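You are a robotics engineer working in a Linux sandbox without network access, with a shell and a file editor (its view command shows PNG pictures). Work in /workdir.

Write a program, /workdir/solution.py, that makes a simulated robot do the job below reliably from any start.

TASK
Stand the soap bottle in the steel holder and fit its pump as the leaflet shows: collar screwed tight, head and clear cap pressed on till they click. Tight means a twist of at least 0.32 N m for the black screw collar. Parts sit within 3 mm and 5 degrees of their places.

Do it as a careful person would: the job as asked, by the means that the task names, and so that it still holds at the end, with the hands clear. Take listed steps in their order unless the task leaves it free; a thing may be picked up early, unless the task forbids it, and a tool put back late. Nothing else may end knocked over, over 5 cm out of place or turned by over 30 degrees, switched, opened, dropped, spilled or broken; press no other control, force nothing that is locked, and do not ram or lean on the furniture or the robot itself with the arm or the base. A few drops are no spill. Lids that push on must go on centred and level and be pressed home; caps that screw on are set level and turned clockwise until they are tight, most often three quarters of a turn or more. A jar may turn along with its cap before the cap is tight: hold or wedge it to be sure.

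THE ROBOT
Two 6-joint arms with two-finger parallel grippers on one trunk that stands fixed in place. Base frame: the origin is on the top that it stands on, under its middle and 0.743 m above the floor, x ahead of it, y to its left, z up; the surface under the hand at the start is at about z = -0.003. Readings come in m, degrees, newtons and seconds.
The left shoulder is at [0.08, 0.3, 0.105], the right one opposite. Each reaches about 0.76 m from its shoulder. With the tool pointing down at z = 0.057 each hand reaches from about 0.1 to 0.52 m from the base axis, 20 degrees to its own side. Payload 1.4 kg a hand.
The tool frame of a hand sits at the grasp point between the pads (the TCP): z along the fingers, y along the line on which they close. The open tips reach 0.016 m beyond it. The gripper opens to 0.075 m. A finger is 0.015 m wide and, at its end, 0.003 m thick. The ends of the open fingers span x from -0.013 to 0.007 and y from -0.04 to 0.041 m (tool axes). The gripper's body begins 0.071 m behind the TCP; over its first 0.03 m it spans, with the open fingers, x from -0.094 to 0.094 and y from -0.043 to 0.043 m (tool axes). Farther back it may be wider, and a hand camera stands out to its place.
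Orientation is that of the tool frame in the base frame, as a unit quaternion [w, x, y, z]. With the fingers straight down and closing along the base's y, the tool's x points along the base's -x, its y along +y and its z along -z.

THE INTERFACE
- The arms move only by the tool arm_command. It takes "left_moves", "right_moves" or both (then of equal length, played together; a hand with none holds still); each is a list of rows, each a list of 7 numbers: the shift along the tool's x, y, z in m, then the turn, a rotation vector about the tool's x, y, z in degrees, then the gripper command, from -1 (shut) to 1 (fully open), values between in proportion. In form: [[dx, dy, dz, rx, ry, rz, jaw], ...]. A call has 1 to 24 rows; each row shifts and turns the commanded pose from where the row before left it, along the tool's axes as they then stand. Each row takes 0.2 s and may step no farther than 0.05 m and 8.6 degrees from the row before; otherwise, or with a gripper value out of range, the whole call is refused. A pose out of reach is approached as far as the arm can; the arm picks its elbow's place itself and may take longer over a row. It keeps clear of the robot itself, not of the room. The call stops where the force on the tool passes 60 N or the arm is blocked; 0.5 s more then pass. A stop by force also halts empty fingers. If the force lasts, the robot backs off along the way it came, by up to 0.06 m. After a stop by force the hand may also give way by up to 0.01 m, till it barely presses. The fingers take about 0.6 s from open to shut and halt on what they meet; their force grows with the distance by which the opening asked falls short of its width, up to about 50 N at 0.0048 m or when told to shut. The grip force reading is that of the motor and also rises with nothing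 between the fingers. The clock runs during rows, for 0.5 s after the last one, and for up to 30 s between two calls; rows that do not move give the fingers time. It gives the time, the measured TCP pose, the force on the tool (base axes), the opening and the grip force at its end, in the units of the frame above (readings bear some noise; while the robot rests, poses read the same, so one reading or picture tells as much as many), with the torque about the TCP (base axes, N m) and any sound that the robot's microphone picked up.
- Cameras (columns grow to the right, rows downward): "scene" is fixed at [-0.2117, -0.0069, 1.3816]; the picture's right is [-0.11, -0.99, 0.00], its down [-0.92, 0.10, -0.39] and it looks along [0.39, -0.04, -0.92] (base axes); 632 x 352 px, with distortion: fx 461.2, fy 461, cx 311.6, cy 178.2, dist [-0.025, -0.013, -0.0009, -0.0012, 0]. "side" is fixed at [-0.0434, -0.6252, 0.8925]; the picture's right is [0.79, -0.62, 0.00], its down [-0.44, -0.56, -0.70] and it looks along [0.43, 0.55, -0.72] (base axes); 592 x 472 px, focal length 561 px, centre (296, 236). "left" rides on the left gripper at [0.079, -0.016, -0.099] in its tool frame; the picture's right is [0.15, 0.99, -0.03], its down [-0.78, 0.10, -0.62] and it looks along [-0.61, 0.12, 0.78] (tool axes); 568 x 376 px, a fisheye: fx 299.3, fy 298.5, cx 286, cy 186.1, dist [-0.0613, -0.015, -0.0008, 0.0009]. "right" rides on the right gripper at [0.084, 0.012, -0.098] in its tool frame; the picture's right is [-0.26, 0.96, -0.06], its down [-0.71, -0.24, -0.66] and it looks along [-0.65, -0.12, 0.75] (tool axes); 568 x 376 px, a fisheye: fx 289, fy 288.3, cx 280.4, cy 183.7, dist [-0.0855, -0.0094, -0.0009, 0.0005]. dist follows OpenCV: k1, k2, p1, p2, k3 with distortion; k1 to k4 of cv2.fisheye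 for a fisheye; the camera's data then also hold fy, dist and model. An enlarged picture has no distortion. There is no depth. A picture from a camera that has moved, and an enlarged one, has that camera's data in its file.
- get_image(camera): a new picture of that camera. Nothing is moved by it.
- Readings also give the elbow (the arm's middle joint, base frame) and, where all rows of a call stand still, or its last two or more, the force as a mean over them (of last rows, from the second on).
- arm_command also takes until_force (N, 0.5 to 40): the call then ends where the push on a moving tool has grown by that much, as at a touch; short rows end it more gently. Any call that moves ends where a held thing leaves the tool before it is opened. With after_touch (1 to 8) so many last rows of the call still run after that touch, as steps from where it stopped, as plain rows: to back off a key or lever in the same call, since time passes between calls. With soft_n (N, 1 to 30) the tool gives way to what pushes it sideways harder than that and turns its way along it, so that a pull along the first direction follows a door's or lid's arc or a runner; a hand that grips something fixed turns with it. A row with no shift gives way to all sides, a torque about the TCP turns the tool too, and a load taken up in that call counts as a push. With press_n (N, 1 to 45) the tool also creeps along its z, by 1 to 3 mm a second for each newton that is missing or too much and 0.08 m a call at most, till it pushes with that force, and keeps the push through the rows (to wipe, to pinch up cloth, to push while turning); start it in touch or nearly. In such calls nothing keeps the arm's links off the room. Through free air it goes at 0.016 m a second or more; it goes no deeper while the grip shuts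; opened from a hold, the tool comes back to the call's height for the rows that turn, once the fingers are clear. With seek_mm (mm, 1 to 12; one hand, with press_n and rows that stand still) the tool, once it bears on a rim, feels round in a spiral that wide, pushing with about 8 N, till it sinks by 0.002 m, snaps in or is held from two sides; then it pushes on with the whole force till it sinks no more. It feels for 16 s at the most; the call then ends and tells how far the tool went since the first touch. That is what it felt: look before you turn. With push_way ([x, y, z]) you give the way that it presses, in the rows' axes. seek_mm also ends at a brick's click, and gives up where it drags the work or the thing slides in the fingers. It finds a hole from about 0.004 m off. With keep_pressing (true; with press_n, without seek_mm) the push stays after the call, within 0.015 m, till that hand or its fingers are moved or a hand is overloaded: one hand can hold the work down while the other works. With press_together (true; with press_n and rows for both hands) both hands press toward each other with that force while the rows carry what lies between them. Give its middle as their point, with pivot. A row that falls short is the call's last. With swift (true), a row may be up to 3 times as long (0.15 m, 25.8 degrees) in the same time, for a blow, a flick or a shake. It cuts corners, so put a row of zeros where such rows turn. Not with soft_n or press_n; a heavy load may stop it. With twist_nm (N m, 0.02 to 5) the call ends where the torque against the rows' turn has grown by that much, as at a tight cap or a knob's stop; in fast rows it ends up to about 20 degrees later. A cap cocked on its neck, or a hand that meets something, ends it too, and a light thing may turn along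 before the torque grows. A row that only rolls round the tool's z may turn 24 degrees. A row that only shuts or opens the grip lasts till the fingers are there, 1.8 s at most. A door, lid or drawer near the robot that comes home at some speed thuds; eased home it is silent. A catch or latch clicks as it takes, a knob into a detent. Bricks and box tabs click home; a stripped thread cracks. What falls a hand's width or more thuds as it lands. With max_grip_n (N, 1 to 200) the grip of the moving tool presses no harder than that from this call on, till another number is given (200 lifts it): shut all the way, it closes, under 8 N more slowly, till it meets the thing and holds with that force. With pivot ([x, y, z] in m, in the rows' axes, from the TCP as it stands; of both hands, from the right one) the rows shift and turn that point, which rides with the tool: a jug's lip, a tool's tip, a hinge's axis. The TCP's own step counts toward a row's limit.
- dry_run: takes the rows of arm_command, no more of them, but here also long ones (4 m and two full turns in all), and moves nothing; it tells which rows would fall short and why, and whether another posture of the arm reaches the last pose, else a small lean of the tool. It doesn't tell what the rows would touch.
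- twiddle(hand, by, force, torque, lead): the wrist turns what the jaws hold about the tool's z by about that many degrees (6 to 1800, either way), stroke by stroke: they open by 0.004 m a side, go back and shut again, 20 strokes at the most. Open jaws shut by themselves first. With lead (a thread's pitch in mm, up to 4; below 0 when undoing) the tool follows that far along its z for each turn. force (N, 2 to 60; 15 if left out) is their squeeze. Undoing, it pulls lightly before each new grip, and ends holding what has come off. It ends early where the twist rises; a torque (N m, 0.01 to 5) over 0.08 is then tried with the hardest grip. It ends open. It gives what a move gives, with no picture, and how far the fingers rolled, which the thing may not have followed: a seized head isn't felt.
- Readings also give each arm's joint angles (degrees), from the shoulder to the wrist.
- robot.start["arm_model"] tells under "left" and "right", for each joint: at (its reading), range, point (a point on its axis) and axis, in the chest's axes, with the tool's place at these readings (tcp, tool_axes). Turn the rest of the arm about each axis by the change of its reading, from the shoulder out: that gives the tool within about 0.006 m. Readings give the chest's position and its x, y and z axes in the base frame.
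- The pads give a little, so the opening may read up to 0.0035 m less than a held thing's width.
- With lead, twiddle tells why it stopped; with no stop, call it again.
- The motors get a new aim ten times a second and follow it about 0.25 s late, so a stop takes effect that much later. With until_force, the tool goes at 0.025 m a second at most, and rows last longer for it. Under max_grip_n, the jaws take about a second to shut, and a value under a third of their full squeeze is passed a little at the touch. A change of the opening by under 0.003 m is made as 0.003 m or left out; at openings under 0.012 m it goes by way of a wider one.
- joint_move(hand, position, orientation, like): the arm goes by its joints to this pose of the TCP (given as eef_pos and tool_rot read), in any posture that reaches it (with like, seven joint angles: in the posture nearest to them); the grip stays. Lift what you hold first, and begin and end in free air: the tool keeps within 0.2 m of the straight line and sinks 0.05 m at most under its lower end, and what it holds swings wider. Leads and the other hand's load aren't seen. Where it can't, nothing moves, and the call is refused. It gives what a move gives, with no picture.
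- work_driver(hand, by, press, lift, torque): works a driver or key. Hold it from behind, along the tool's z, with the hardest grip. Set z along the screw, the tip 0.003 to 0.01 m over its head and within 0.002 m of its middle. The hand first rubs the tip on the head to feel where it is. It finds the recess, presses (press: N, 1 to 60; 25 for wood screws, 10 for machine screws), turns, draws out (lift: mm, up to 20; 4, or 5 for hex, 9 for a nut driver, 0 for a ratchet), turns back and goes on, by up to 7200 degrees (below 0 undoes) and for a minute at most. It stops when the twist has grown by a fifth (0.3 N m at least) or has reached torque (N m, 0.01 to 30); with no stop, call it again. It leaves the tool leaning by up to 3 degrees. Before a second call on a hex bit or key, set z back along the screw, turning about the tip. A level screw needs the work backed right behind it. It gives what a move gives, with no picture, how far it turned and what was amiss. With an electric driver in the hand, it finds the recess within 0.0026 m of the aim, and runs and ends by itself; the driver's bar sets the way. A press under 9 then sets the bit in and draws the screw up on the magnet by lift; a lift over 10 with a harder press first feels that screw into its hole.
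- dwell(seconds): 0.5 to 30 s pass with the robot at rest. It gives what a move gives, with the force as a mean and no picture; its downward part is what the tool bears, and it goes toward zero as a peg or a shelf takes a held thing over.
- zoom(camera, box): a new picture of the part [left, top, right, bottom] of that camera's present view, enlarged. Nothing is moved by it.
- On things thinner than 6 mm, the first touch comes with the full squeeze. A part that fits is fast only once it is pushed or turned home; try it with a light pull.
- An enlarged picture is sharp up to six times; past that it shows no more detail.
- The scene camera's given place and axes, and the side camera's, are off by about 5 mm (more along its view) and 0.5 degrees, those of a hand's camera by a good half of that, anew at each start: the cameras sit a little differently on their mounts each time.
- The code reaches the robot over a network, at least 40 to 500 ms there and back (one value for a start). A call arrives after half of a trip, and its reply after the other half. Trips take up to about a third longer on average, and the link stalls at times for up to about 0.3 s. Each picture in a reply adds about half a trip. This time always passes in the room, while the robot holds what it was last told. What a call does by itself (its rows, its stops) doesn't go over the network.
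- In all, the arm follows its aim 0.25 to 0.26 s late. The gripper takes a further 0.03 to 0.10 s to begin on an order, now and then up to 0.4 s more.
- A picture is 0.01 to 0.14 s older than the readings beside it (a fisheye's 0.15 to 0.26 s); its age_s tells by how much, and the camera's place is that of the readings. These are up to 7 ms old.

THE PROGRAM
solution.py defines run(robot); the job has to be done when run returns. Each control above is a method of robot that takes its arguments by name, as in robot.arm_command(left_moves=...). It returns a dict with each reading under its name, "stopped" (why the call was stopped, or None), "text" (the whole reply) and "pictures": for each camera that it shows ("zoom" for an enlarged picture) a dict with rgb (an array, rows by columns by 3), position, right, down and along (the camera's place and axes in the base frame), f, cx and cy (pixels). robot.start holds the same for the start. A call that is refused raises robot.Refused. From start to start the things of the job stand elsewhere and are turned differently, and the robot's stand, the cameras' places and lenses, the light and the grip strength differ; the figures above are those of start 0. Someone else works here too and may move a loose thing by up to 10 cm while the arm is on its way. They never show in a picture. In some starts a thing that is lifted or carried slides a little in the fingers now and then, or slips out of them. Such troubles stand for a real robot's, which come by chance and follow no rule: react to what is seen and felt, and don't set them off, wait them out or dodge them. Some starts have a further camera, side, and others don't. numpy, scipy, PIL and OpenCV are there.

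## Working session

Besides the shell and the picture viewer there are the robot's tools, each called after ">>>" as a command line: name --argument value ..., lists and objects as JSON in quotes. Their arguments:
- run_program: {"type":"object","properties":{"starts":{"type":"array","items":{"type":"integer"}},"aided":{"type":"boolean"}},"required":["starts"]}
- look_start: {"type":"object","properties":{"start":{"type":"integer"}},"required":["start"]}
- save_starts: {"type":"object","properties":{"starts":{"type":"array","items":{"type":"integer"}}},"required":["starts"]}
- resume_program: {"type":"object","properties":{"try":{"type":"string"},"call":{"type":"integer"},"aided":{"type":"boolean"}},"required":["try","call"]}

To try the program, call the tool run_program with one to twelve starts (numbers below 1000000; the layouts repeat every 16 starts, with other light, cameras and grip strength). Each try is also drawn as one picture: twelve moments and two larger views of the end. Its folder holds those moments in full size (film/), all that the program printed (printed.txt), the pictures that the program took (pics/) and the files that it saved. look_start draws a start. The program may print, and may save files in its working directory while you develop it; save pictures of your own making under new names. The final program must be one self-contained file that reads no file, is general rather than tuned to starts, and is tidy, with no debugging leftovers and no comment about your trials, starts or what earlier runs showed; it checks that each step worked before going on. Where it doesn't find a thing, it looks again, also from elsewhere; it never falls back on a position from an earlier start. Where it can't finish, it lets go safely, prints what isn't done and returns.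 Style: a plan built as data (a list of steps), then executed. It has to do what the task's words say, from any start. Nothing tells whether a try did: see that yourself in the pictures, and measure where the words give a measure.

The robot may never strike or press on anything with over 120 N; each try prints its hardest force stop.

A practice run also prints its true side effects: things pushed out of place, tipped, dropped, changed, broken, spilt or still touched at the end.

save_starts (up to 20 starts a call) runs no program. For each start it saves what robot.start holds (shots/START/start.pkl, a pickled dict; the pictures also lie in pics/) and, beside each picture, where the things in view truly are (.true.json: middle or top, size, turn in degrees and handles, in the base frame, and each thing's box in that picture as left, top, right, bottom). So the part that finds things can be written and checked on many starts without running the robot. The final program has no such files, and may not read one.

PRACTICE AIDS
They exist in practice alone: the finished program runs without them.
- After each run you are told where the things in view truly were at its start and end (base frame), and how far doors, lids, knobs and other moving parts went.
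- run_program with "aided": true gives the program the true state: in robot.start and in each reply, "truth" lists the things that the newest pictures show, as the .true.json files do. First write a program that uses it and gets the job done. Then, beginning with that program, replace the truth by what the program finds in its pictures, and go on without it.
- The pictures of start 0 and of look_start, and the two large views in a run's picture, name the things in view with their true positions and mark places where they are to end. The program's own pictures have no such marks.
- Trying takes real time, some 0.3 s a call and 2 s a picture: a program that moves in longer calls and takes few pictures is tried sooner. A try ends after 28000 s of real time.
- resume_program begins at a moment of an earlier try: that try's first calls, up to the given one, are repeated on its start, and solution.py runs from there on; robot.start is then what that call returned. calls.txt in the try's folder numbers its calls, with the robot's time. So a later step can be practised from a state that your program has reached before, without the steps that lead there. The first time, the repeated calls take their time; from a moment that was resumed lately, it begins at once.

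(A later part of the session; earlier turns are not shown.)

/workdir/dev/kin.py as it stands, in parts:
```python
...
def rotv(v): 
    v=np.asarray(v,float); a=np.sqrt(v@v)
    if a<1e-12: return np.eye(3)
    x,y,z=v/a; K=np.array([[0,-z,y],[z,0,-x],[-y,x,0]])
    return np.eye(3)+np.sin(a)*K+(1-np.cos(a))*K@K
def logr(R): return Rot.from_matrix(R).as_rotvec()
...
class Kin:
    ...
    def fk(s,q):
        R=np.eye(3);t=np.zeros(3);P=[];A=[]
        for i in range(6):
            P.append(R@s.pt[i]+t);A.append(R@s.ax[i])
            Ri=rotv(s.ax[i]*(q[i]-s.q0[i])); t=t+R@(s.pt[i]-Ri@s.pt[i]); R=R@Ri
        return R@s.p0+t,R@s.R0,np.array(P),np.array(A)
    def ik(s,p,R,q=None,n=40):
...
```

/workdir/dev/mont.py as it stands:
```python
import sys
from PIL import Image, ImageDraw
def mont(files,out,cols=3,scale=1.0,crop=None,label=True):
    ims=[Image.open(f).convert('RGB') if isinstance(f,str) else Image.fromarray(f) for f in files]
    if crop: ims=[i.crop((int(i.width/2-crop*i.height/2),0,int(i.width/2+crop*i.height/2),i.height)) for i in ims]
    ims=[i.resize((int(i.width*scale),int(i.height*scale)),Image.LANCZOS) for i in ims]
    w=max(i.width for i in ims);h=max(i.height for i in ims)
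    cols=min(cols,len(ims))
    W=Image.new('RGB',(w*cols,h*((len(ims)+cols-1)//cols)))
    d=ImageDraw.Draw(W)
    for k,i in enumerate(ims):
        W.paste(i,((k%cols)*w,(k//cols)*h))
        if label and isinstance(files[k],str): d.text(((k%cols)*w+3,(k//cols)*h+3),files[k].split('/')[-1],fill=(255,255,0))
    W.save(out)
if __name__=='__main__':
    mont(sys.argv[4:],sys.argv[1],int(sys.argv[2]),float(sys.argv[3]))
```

```bash
cd /workdir; ls runs/004_start8; cat runs/004_start8/log.txt; python3 dev/mont.py v/a.png 2 1 $(ls runs/004_start8/pics/*zoom*.png)
```

```text
calls.txt
film
film.png
log.txt
pics
printed.txt
solution.py
start 0.0 [0.3917, 0.2944, 0.1175] [0.5, 25.2, 0.0, 75.9, 81.0, 89.4, 0.7] [1.2, 0.2, 0.0] [0.04, 0.01, 0.0] None
zero 0.8 [0.3917, 0.2942, 0.1175] [0.6, 25.2, 0.0, 75.9, 81.0, 89.4, 0.7] [-0.5, -0.6, 0.2] [-0.02, -0.01, 0.03] None
zero 1.6 [0.3917, 0.2942, 0.1175] [0.6, 25.2, 0.0, 75.9, 81.0, 89.4, 0.7] [-0.5, -0.2, 0.0] [-0.01, 0.02, 0.01] None
zero 2.4 [0.3917, 0.2942, 0.1175] [0.6, 25.2, 0.0, 75.9, 81.0, 89.4, 0.7] [-0.2, 0.3, -0.5] [-0.01, 0.02, 0.01] None
up2 3.2 [0.3914, 0.2943, 0.1177] [0.5, 25.1, 0.0, 75.8, 81.1, 89.4, 0.7] [-1.5, 0.4, -1.5] [0.05, -0.02, 0.01] None
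up2 4.0 [0.3915, 0.2949, 0.1186] [0.5, 25.2, 0.0, 75.6, 81.3, 89.4, 0.7] [-3.6, 0.4, -2.6] [0.0, -0.1, 0.03] None
up2 4.8 [0.3915, 0.2943, 0.1207] [0.6, 25.2, 0.0, 75.1, 81.8, 89.4, 0.7] [-2.8, -0.1, -2.9] [0.02, -0.08, -0.01] None
up2 5.6 [0.3921, 0.2941, 0.1232] [0.6, 25.2, 0.0, 74.5, 82.2, 89.4, 0.7] [-3.5, -0.3, -2.7] [-0.01, -0.07, -0.01] None
up2 6.4 [0.3912, 0.2945, 0.1237] [0.6, 25.2, 0.0, 74.4, 82.5, 89.4, 0.7] [-3.0, 0.5, -2.3] [0.01, -0.08, 0.02] None
dn2 7.2 [0.392, 0.2936, 0.124] [0.7, 25.2, 0.0, 74.4, 82.3, 89.4, 0.7] [-0.4, 0.1, -1.5] [0.0, -0.02, -0.06] None
dn2 8.0 [0.392, 0.2944, 0.1237] [0.5, 25.1, 0.0, 74.4, 82.3, 89.4, 0.7] [4.8, -0.3, 1.7] [-0.02, 0.01, 0.02] None
dn2 8.8 [0.392, 0.294, 0.1235] [0.6, 25.2, 0.0, 74.4, 82.3, 89.4, 0.7] [0.7, -0.2, 1.1] [0.0, 0.05, -0.02] None
dn2 9.6 [0.3906, 0.2944, 0.1211] [0.6, 25.2, 0.0, 75.0, 82.1, 89.4, 0.7] [-2.2, 0.4, -0.3] [-0.02, 0.03, -0.02] None
dn2 10.4 [0.3913, 0.2945, 0.1199] [0.5, 25.1, 0.0, 75.4, 81.6, 89.4, 0.7] [2.7, -0.1, 2.4] [0.0, 0.08, 0.01] None
dn2 11.2 [0.3908, 0.2944, 0.1187] [0.6, 25.1, 0.0, 75.7, 81.4, 89.4, 0.7] [2.0, 0.0, 2.3] [0.0, 0.05, 0.0] None
dn2 12.0 [0.3909, 0.2947, 0.1168] [0.5, 25.1, 0.0, 76.0, 81.0, 89.4, 0.7] [2.2, -0.5, 1.2] [0.02, 0.07, 0.0] None
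y+2 12.8 [0.3916, 0.2945, 0.1165] [0.6, 25.2, 0.0, 76.1, 80.8, 89.4, 0.7] [0.6, -1.0, 3.3] [0.02, 0.14, -0.02] None
y+2 13.7 [0.3914, 0.2959, 0.1167] [0.4, 25.2, 0.0, 76.1, 80.9, 89.4, 0.6] [1.0, -0.9, 1.1] [-0.02, 0.09, 0.06] None
y+2 14.5 [0.3916, 0.2977, 0.1167] [0.0, 25.1, 0.0, 76.1, 80.9, 89.4, 0.4] [4.9, -1.3, 2.4] [0.02, 0.1, 0.12] None
y+2 15.3 [0.391, 0.3008, 0.1163] [-0.4, 25.1, 0.0, 76.2, 80.8, 89.4, 0.0] [2.4, -0.6, 2.4] [0.02, 0.07, 0.09] None
y+2 16.1 [0.3911, 0.3013, 0.1162] [-0.5, 25.1, 0.0, 76.2, 80.8, 89.4, -0.1] [2.3, 0.1, 2.3] [0.02, 0.07, 0.06] None
y-2 16.9 [0.3913, 0.3013, 0.1162] [-0.5, 25.1, 0.0, 76.2, 80.8, 89.4, -0.2] [1.4, 0.6, 3.0] [0.03, 0.07, 0.01] None
y-2 17.7 [0.3911, 0.3001, 0.1163] [-0.3, 25.2, 0.0, 76.2, 80.8, 89.4, -0.1] [-0.1, 0.8, 1.1] [0.02, 0.08, -0.02] None
y-2 18.5 [0.3909, 0.2998, 0.1159] [-0.2, 25.1, 0.0, 76.3, 80.8, 89.4, -0.1] [2.4, 1.1, 1.3] [0.02, 0.11, -0.05] None
y-2 19.3 [0.3909, 0.2981, 0.1155] [0.0, 25.2, 0.0, 76.4, 80.7, 89.4, 0.0] [0.4, 1.1, -0.4] [-0.02, 0.0, -0.05] None
y-2 20.1 [0.391, 0.2965, 0.1154] [0.3, 25.1, 0.0, 76.4, 80.7, 89.4, 0.3] [4.8, 1.4, 1.9] [-0.04, 0.09, -0.07] None
y-2 20.9 [0.3907, 0.2944, 0.1145] [0.6, 25.1, 0.0, 76.7, 80.4, 89.4, 0.6] [2.7, 1.4, 2.5] [0.01, 0.1, -0.07] None
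y-2 21.7 [0.3906, 0.2935, 0.1144] [0.7, 25.1, 0.0, 76.7, 80.5, 89.4, 0.7] [1.9, 0.8, 1.0] [-0.01, 0.06, -0.03] None
dwell 25.3 [0.3906, 0.2935, 0.1144] [0.7, 25.1, 0.0, 76.7, 80.5, 89.4, 0.7] [2.5, 0.6, 1.0] [-0.02, 0.04, -0.01] None
 angles: [0.7, 25.1, 0.0, 76.7, 80.5, 89.4, 0.7]
left_elbow: [0.1919, 0.2982, 0.344]
right_eef_pos: [0.1501, -0.5508, 0.1996]
right_tool_rot: [0.206, 0.553, 0.794, -0.148]
right_wrist_force: [1.2, -3.8, 3.7]
right_ft_torque: [0.04, 0.08, -0.01]
right_opening: 0.0751
right_gripper_force: 0.1
right_joint angles: [-70.0, -16.5, 0.0, 103.6, 63.5, 90.1, -0.4]
right_elbow: [0.0411, -0.2482, 0.3582]
chest position: [0.0, 0.0, 0.105]
chest axes: [[1.0, -0.0001, 0.0], [0.0001, 1.0, 0.0], [0.0, 0.0, 1.0]]
jm 26.9 [0.1501, -0.5508, 0.1996] [-70.0, -16.5, 0.0, 103.6, 63.5, 90.1, -0.4] [1.2, -3.8, 3.7] [0.04, 0.08, -0.01] None
```

View /workdir/v/a.png

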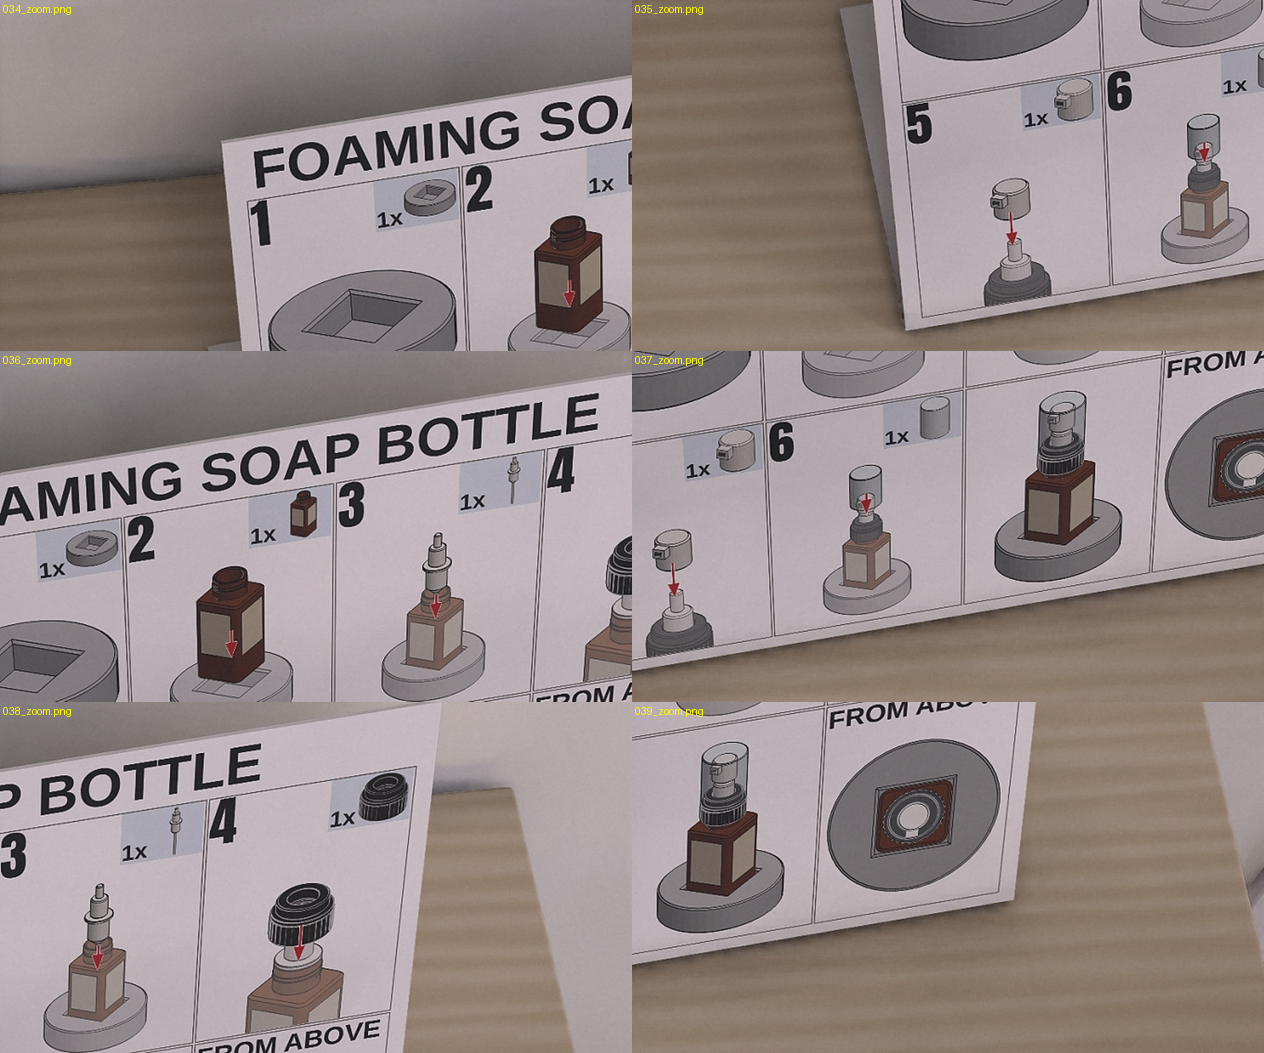

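```bash
cd /workdir; cat > dev/base.py <<'EOF'
import pickle,cv2
np.set_printoptions(precision=4,suppress=True,linewidth=170)
def quat(R): return [float(v) for v in np.roll(Rot.from_matrix(R).as_quat(),1)]
def mat(q): return Rot.from_quat(np.roll(q,-1)).as_matrix()
def Rt(az,tilt,roll=0):
    return rotv([0,0,np.radians(az)])@rotv([0,-np.radians(tilt),0])@np.diag([-1,1,-1.])@rotv([0,0,np.radians(roll)])
def proj(p,X):
    d=np.array(X)-p['position']; x,y,z=d@p['right'],d@p['down'],d@p['along']
    if p.get('model')=='fisheye':
        r=np.hypot(x,y);t=np.arctan2(r,z);k=p['dist'];td=t*(1+k[0]*t**2+k[1]*t**4+k[2]*t**6+k[3]*t**8)
        return np.array([p['cx']+p['f']*td*x/r,p['cy']+p['fy']*td*y/r]).T
    return np.array([p['cx']+p['f']*x/z,p['cy']+p['f']*y/z]).T
class Arm:
    def __init__(s,robot,h,start=None):
        s.robot=robot;s.h=h;st=start or robot.start;s.k=Kin(st,h);s.r=st;s.jaw=1.0
        p=st['pictures'][h];s.cam=p
        s.ct=s.R.T@(p['position']-s.p); s.cR=s.R.T@np.array([p['right'],p['down'],p['along']]).T
        s.r=robot.start
    @property
    def p(s): return np.array(s.r[s.h+'_eef_pos'])
    @property
    def R(s): return mat(s.r[s.h+'_tool_rot'])
    @property
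    def q(s): return np.radians(np.array(s.r[s.h+'_joint angles'])[J])
    def send(s,rows,**kw):
        for i in range(0,len(rows),24):
            s.r=s.robot.arm_command(**{s.h+'_moves':[[float(v) for v in r] for r in rows[i:i+24]]},**kw)
            if s.r['stopped'] or 'out of reach' in s.r['text']: print(s.h,'STOP',s.r['stopped'],[l for l in s.r['text'].split('\n') if 'reach' in l]);break
        return s.r
    def rows(s,poses,step=0.04,turn=8):
        p,R=s.p,s.R;out=[]
        for p1,R1 in poses:
            w=logr(R.T@R1);n=int(max(np.linalg.norm(p1-p)/step,np.degrees(np.linalg.norm(w))/turn))+1
            for i in range(n):
                out.append([*((R@rotv(w*i/n)).T@(p1-p)/n),*np.degrees(w/n),s.jaw])
            p,R=p1,R1
        return out
    def line(s,p,R=None,step=0.04,**kw): return s.send(s.rows([(np.array(p),s.R if R is None else R)],step),**kw)
    def jm(s,q):
        q0=s.q;n=int(np.degrees(np.abs(q-q0).max())/5)+1
        return s.send(s.rows([s.k.fk(q0+(q-q0)*(i+1)/n)[:2] for i in range(n)]))
    def grip(s,jaw,**kw):
        s.jaw=jaw; return s.send([[0,0,0,0,0,0,jaw]],**kw)
    def zoom(s,X,z=3):
        R=s.R@s.cR;p=dict(s.cam,position=s.p+s.R@s.ct,right=R[:,0],down=R[:,1],along=R[:,2])
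        return zoom(s.robot,s.h,p,X,z)
    def campose(s,X,R,d):
        return np.array(X)-R@s.cR[:,2]*d-R@s.ct
def zoom(robot,cam,p,X,z):
    u=proj(p,X);H,W=p['rgb'].shape[:2];w,h=W/z/2,H/z/2
    u=np.clip(u,[w,h],[W-w,H-h])
    return robot.zoom(camera=cam,box=[float(u[0]-w),float(u[1]-h),float(u[0]+w),float(u[1]+h)])['pictures']['zoom']
EOF
cat > dev/x2.py <<'EOF'
def run(robot):
    T={t['name']:t for t in robot.start['truth']}
    A={h:Arm(robot,h) for h in ('left','right')}
    D=[]
    park=lambda h:np.radians([-45,-25,75,70,90,0])
    for h,a in A.items():
        a.line(a.p+[0,0,0.02]); a.line(a.p+[-0.02,0,0.08],Rt(0,20)); a.jm(park(h))
    sc=robot.start['pictures']['scene']
    for n,t in T.items():
        if 'leaf' not in n: D.append(dict(tag='scene '+n,pic=zoom(robot,'scene',sc,t['centre'],4 if 'board' in n else 6)))
    H=np.array(T['steel holder']['centre'])
    rng=np.random.default_rng(0)
    for h,a in A.items():
        b=a.k.pt[0];az0=np.degrees(np.arctan2(H[1]-b[1],H[0]-b[0]))
        a.jm(np.radians([10,-25,75,70,90,0]))
        for daz,tilt,roll,d in [(0,10,0,.25),(0,0,0,.28),(0,0,40,.28),(0,10,80,.28),(0,10,-80,.28),(0,0,-40,.28),(0,-15,0,.22),(40,15,0,.3),(-30,15,0,.3),(0,25,0,.36),(0,25,110,.28),(0,25,-110,.28),(0,0,0,.28)]:
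            R=Rt(az0+daz,tilt,roll);p=a.campose(H,R,d); p[2]=max(p[2],0.165 if h=='left' else 0.1)
            q,e=a.k.ik(p,R,a.q)
            q=np.clip(q,a.k.lim[:,0]+0.04,a.k.lim[:,1]-0.04)
            a.jm(q); a.r=robot.dwell(seconds=0.5)
            D.append(dict(tag=h+' holder',r=a.r,pic=a.zoom(H,1.6),full=robot.get_image(camera=h)['pictures'][h]))
        a.jm(np.radians([10,-25,75,70,90,0]))
        a.jm(park(h))
    pickle.dump((robot.start,D),open('data.pkl','wb'))
EOF
cat dev/kin.py dev/base.py dev/x2.py > solution.py
```

```text
(no output)
```

>>> run_program --starts '[10,26,42]' --aided true

```text
start 10: the program ran to its end; ended at 149 s after 127 calls; force stops 0; side effects: none; picture: runs/005_start10/film.png
truly, at the start (base frame, m): steel holder middle [0.256, -0.018, 0.006], turned 171.0 degrees; hand soap bottle middle [0.358, 0.14, 0.05], turned -110.0 degrees; foaming pump middle [0.348, 0.202, 0.07], turned -2.0 degrees; black screw collar middle [0.325, -0.275, 0.011], turned 64.0 degrees; white pump head middle [0.266, -0.172, 0.008], turned -69.0 degrees; clear cap middle [0.223, -0.261, 0.016], turned 108.0 degrees; pump leaflet middle [0.517, -0.305, 0.121], turned -88.0 degrees; bottle board middle [0.306, 0.167, 0.044], turned -88.0 degrees; cap board middle [0.264, -0.235, -0.006], turned -71.0 degrees
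truly, at the end (base frame, m): steel holder middle [0.256, -0.018, 0.006], turned 171.0 degrees; hand soap bottle middle [0.358, 0.14, 0.05], turned -110.0 degrees; foaming pump middle [0.348, 0.202, 0.07], turned -2.0 degrees; black screw collar middle [0.325, -0.275, 0.011], turned 64.0 degrees; white pump head middle [0.266, -0.172, 0.008], turned -69.0 degrees; clear cap middle [0.223, -0.261, 0.016], turned 108.0 degrees; pump leaflet middle [0.517, -0.305, 0.121], turned -88.0 degrees

start 26: the program ran to its end; ended at 198 s after 126 calls; force stops 0; side effects: none; picture: runs/005_start26/film.png
truly, at the start (base frame, m): steel holder middle [0.256, -0.018, 0.006], turned 171.0 degrees; hand soap bottle middle [0.358, 0.14, 0.05], turned -110.0 degrees; foaming pump middle [0.348, 0.202, 0.07], turned -2.0 degrees; black screw collar middle [0.325, -0.275, 0.011], turned 64.0 degrees; white pump head middle [0.266, -0.172, 0.008], turned -69.0 degrees; clear cap middle [0.223, -0.261, 0.016], turned 108.0 degrees; pump leaflet middle [0.517, -0.305, 0.121], turned -88.0 degrees; bottle board middle [0.306, 0.167, 0.044], turned -88.0 degrees; cap board middle [0.264, -0.235, -0.006], turned -71.0 degrees
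truly, at the end (base frame, m): steel holder middle [0.256, -0.018, 0.006], turned 171.0 degrees; hand soap bottle middle [0.358, 0.14, 0.05], turned -110.0 degrees; foaming pump middle [0.348, 0.202, 0.07], turned -2.0 degrees; black screw collar middle [0.325, -0.275, 0.011], turned 64.0 degrees; white pump head middle [0.266, -0.172, 0.008], turned -69.0 degrees; clear cap middle [0.223, -0.261, 0.016], turned 108.0 degrees; pump leaflet middle [0.517, -0.305, 0.121], turned -88.0 degrees

start 42: the program ran to its end; ended at 154 s after 126 calls; force stops 0; side effects: none; picture: runs/005_start42/film.png
truly, at the start (base frame, m): steel holder middle [0.256, -0.018, 0.006], turned 171.0 degrees; hand soap bottle middle [0.358, 0.14, 0.05], turned -110.0 degrees; foaming pump middle [0.348, 0.202, 0.07], turned -2.0 degrees; black screw collar middle [0.325, -0.275, 0.011], turned 64.0 degrees; white pump head middle [0.266, -0.172, 0.008], turned -69.0 degrees; clear cap middle [0.223, -0.261, 0.016], turned 108.0 degrees; pump leaflet middle [0.517, -0.305, 0.121], turned -88.0 degrees; bottle board middle [0.306, 0.167, 0.044], turned -88.0 degrees; cap board middle [0.264, -0.235, -0.006], turned -71.0 degrees
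truly, at the end (base frame, m): steel holder middle [0.256, -0.018, 0.006], turned 171.0 degrees; hand soap bottle middle [0.358, 0.14, 0.05], turned -110.0 degrees; foaming pump middle [0.348, 0.202, 0.07], turned -2.0 degrees; black screw collar middle [0.325, -0.275, 0.011], turned 64.0 degrees; white pump head middle [0.266, -0.172, 0.008], turned -69.0 degrees; clear cap middle [0.223, -0.261, 0.016], turned 108.0 degrees; pump leaflet middle [0.517, -0.305, 0.121], turned -88.0 degrees; cap board middle [0.264, -0.235, -0.006], turned -71.0 degrees
right STOP None ["right hand out of reach, approached as far as the arm can: row 9 (row 9: the arm would meet the robot's body; short by 0.004 m and 1.0 degrees)"]
```

```bash
cd /workdir; cat > dev/t.py <<'EOF'
import pickle,sys
sys.path.insert(0,'dev')
from mont import mont
st,D=pickle.load(open('runs/005_start10/data.pkl','rb'))
mont([d['full']['rgb'] for d in D if 'full' in d][1:25],'v/a.png',6,0.55)
for d in D[8:11]: print({k:v for k,v in d['pic'].items() if k!='rgb'},{k:v for k,v in d['full'].items() if k!='rgb'},d['pic']['rgb'].shape)
ims=[]
for s in (10,26,42):
    st,D=pickle.load(open(f'runs/005_start{s}/data.pkl','rb'))
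    ims+=[D[5]['pic']['rgb'],D[9]['pic']['rgb'],D[22]['pic']['rgb']]
mont(ims,'v/b.png',3,1)
EOF
python3 dev/t.py
```

```text
{'position': array([0.1443, 0.1319, 0.2492]), 'right': array([ 0.7425,  0.6668, -0.0645]), 'down': array([ 0.4614, -0.4393,  0.7708]), 'along': array([ 0.4856, -0.602 , -0.6338]), 'f': 310.8, 'cx': 286.1, 'cy': 396.0, 'age_s': 0.236} {'position': array([0.1443, 0.1319, 0.2492]), 'right': array([ 0.7425,  0.6668, -0.0645]), 'down': array([ 0.4614, -0.4393,  0.7708]), 'along': array([ 0.4856, -0.602 , -0.6338]), 'f': 295.2, 'cx': 284.8, 'cy': 181.6, 'fy': 294.4, 'dist': array([-0.0595, -0.0176, -0.0006,  0.0017]), 'model': 'fisheye', 'age_s': 0.226} (568, 568, 3)
{'position': array([0.1429, 0.12  , 0.259 ]), 'right': array([ 0.7449,  0.6663, -0.0313]), 'down': array([ 0.5344, -0.568 ,  0.626 ]), 'along': array([ 0.3994, -0.4831, -0.7792]), 'f': 352.1, 'cx': 283.1, 'cy': 319.4, 'age_s': 0.215} {'position': array([0.1429, 0.12  , 0.259 ]), 'right': array([ 0.7449,  0.6663, -0.0313]), 'down': array([ 0.5344, -0.568 ,  0.626 ]), 'along': array([ 0.3994, -0.4831, -0.7792]), 'f': 295.2, 'cx': 284.8, 'cy': 181.6, 'fy': 294.4, 'dist': array([-0.0595, -0.0176, -0.0006,  0.0017]), 'model': 'fisheye', 'age_s': 0.229} (568, 568, 3)
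{'position': array([0.2533, 0.1556, 0.2598]), 'right': array([ 0.9982,  0.0439, -0.0413]), 'down': array([ 0.0602, -0.7775,  0.6261]), 'along': array([-0.0046, -0.6274, -0.7787]), 'f': 348.9, 'cx': 271.1, 'cy': 326.8, 'age_s': 0.239} {'position': array([0.2533, 0.1556, 0.2598]), 'right': array([ 0.9982,  0.0439, -0.0413]), 'down': array([ 0.0602, -0.7775,  0.6261]), 'along': array([-0.0046, -0.6274, -0.7787]), 'f': 295.2, 'cx': 284.8, 'cy': 181.6, 'fy': 294.4, 'dist': array([-0.0595, -0.0176, -0.0006,  0.0017]), 'model': 'fisheye', 'age_s': 0.219} (568, 568, 3)
```

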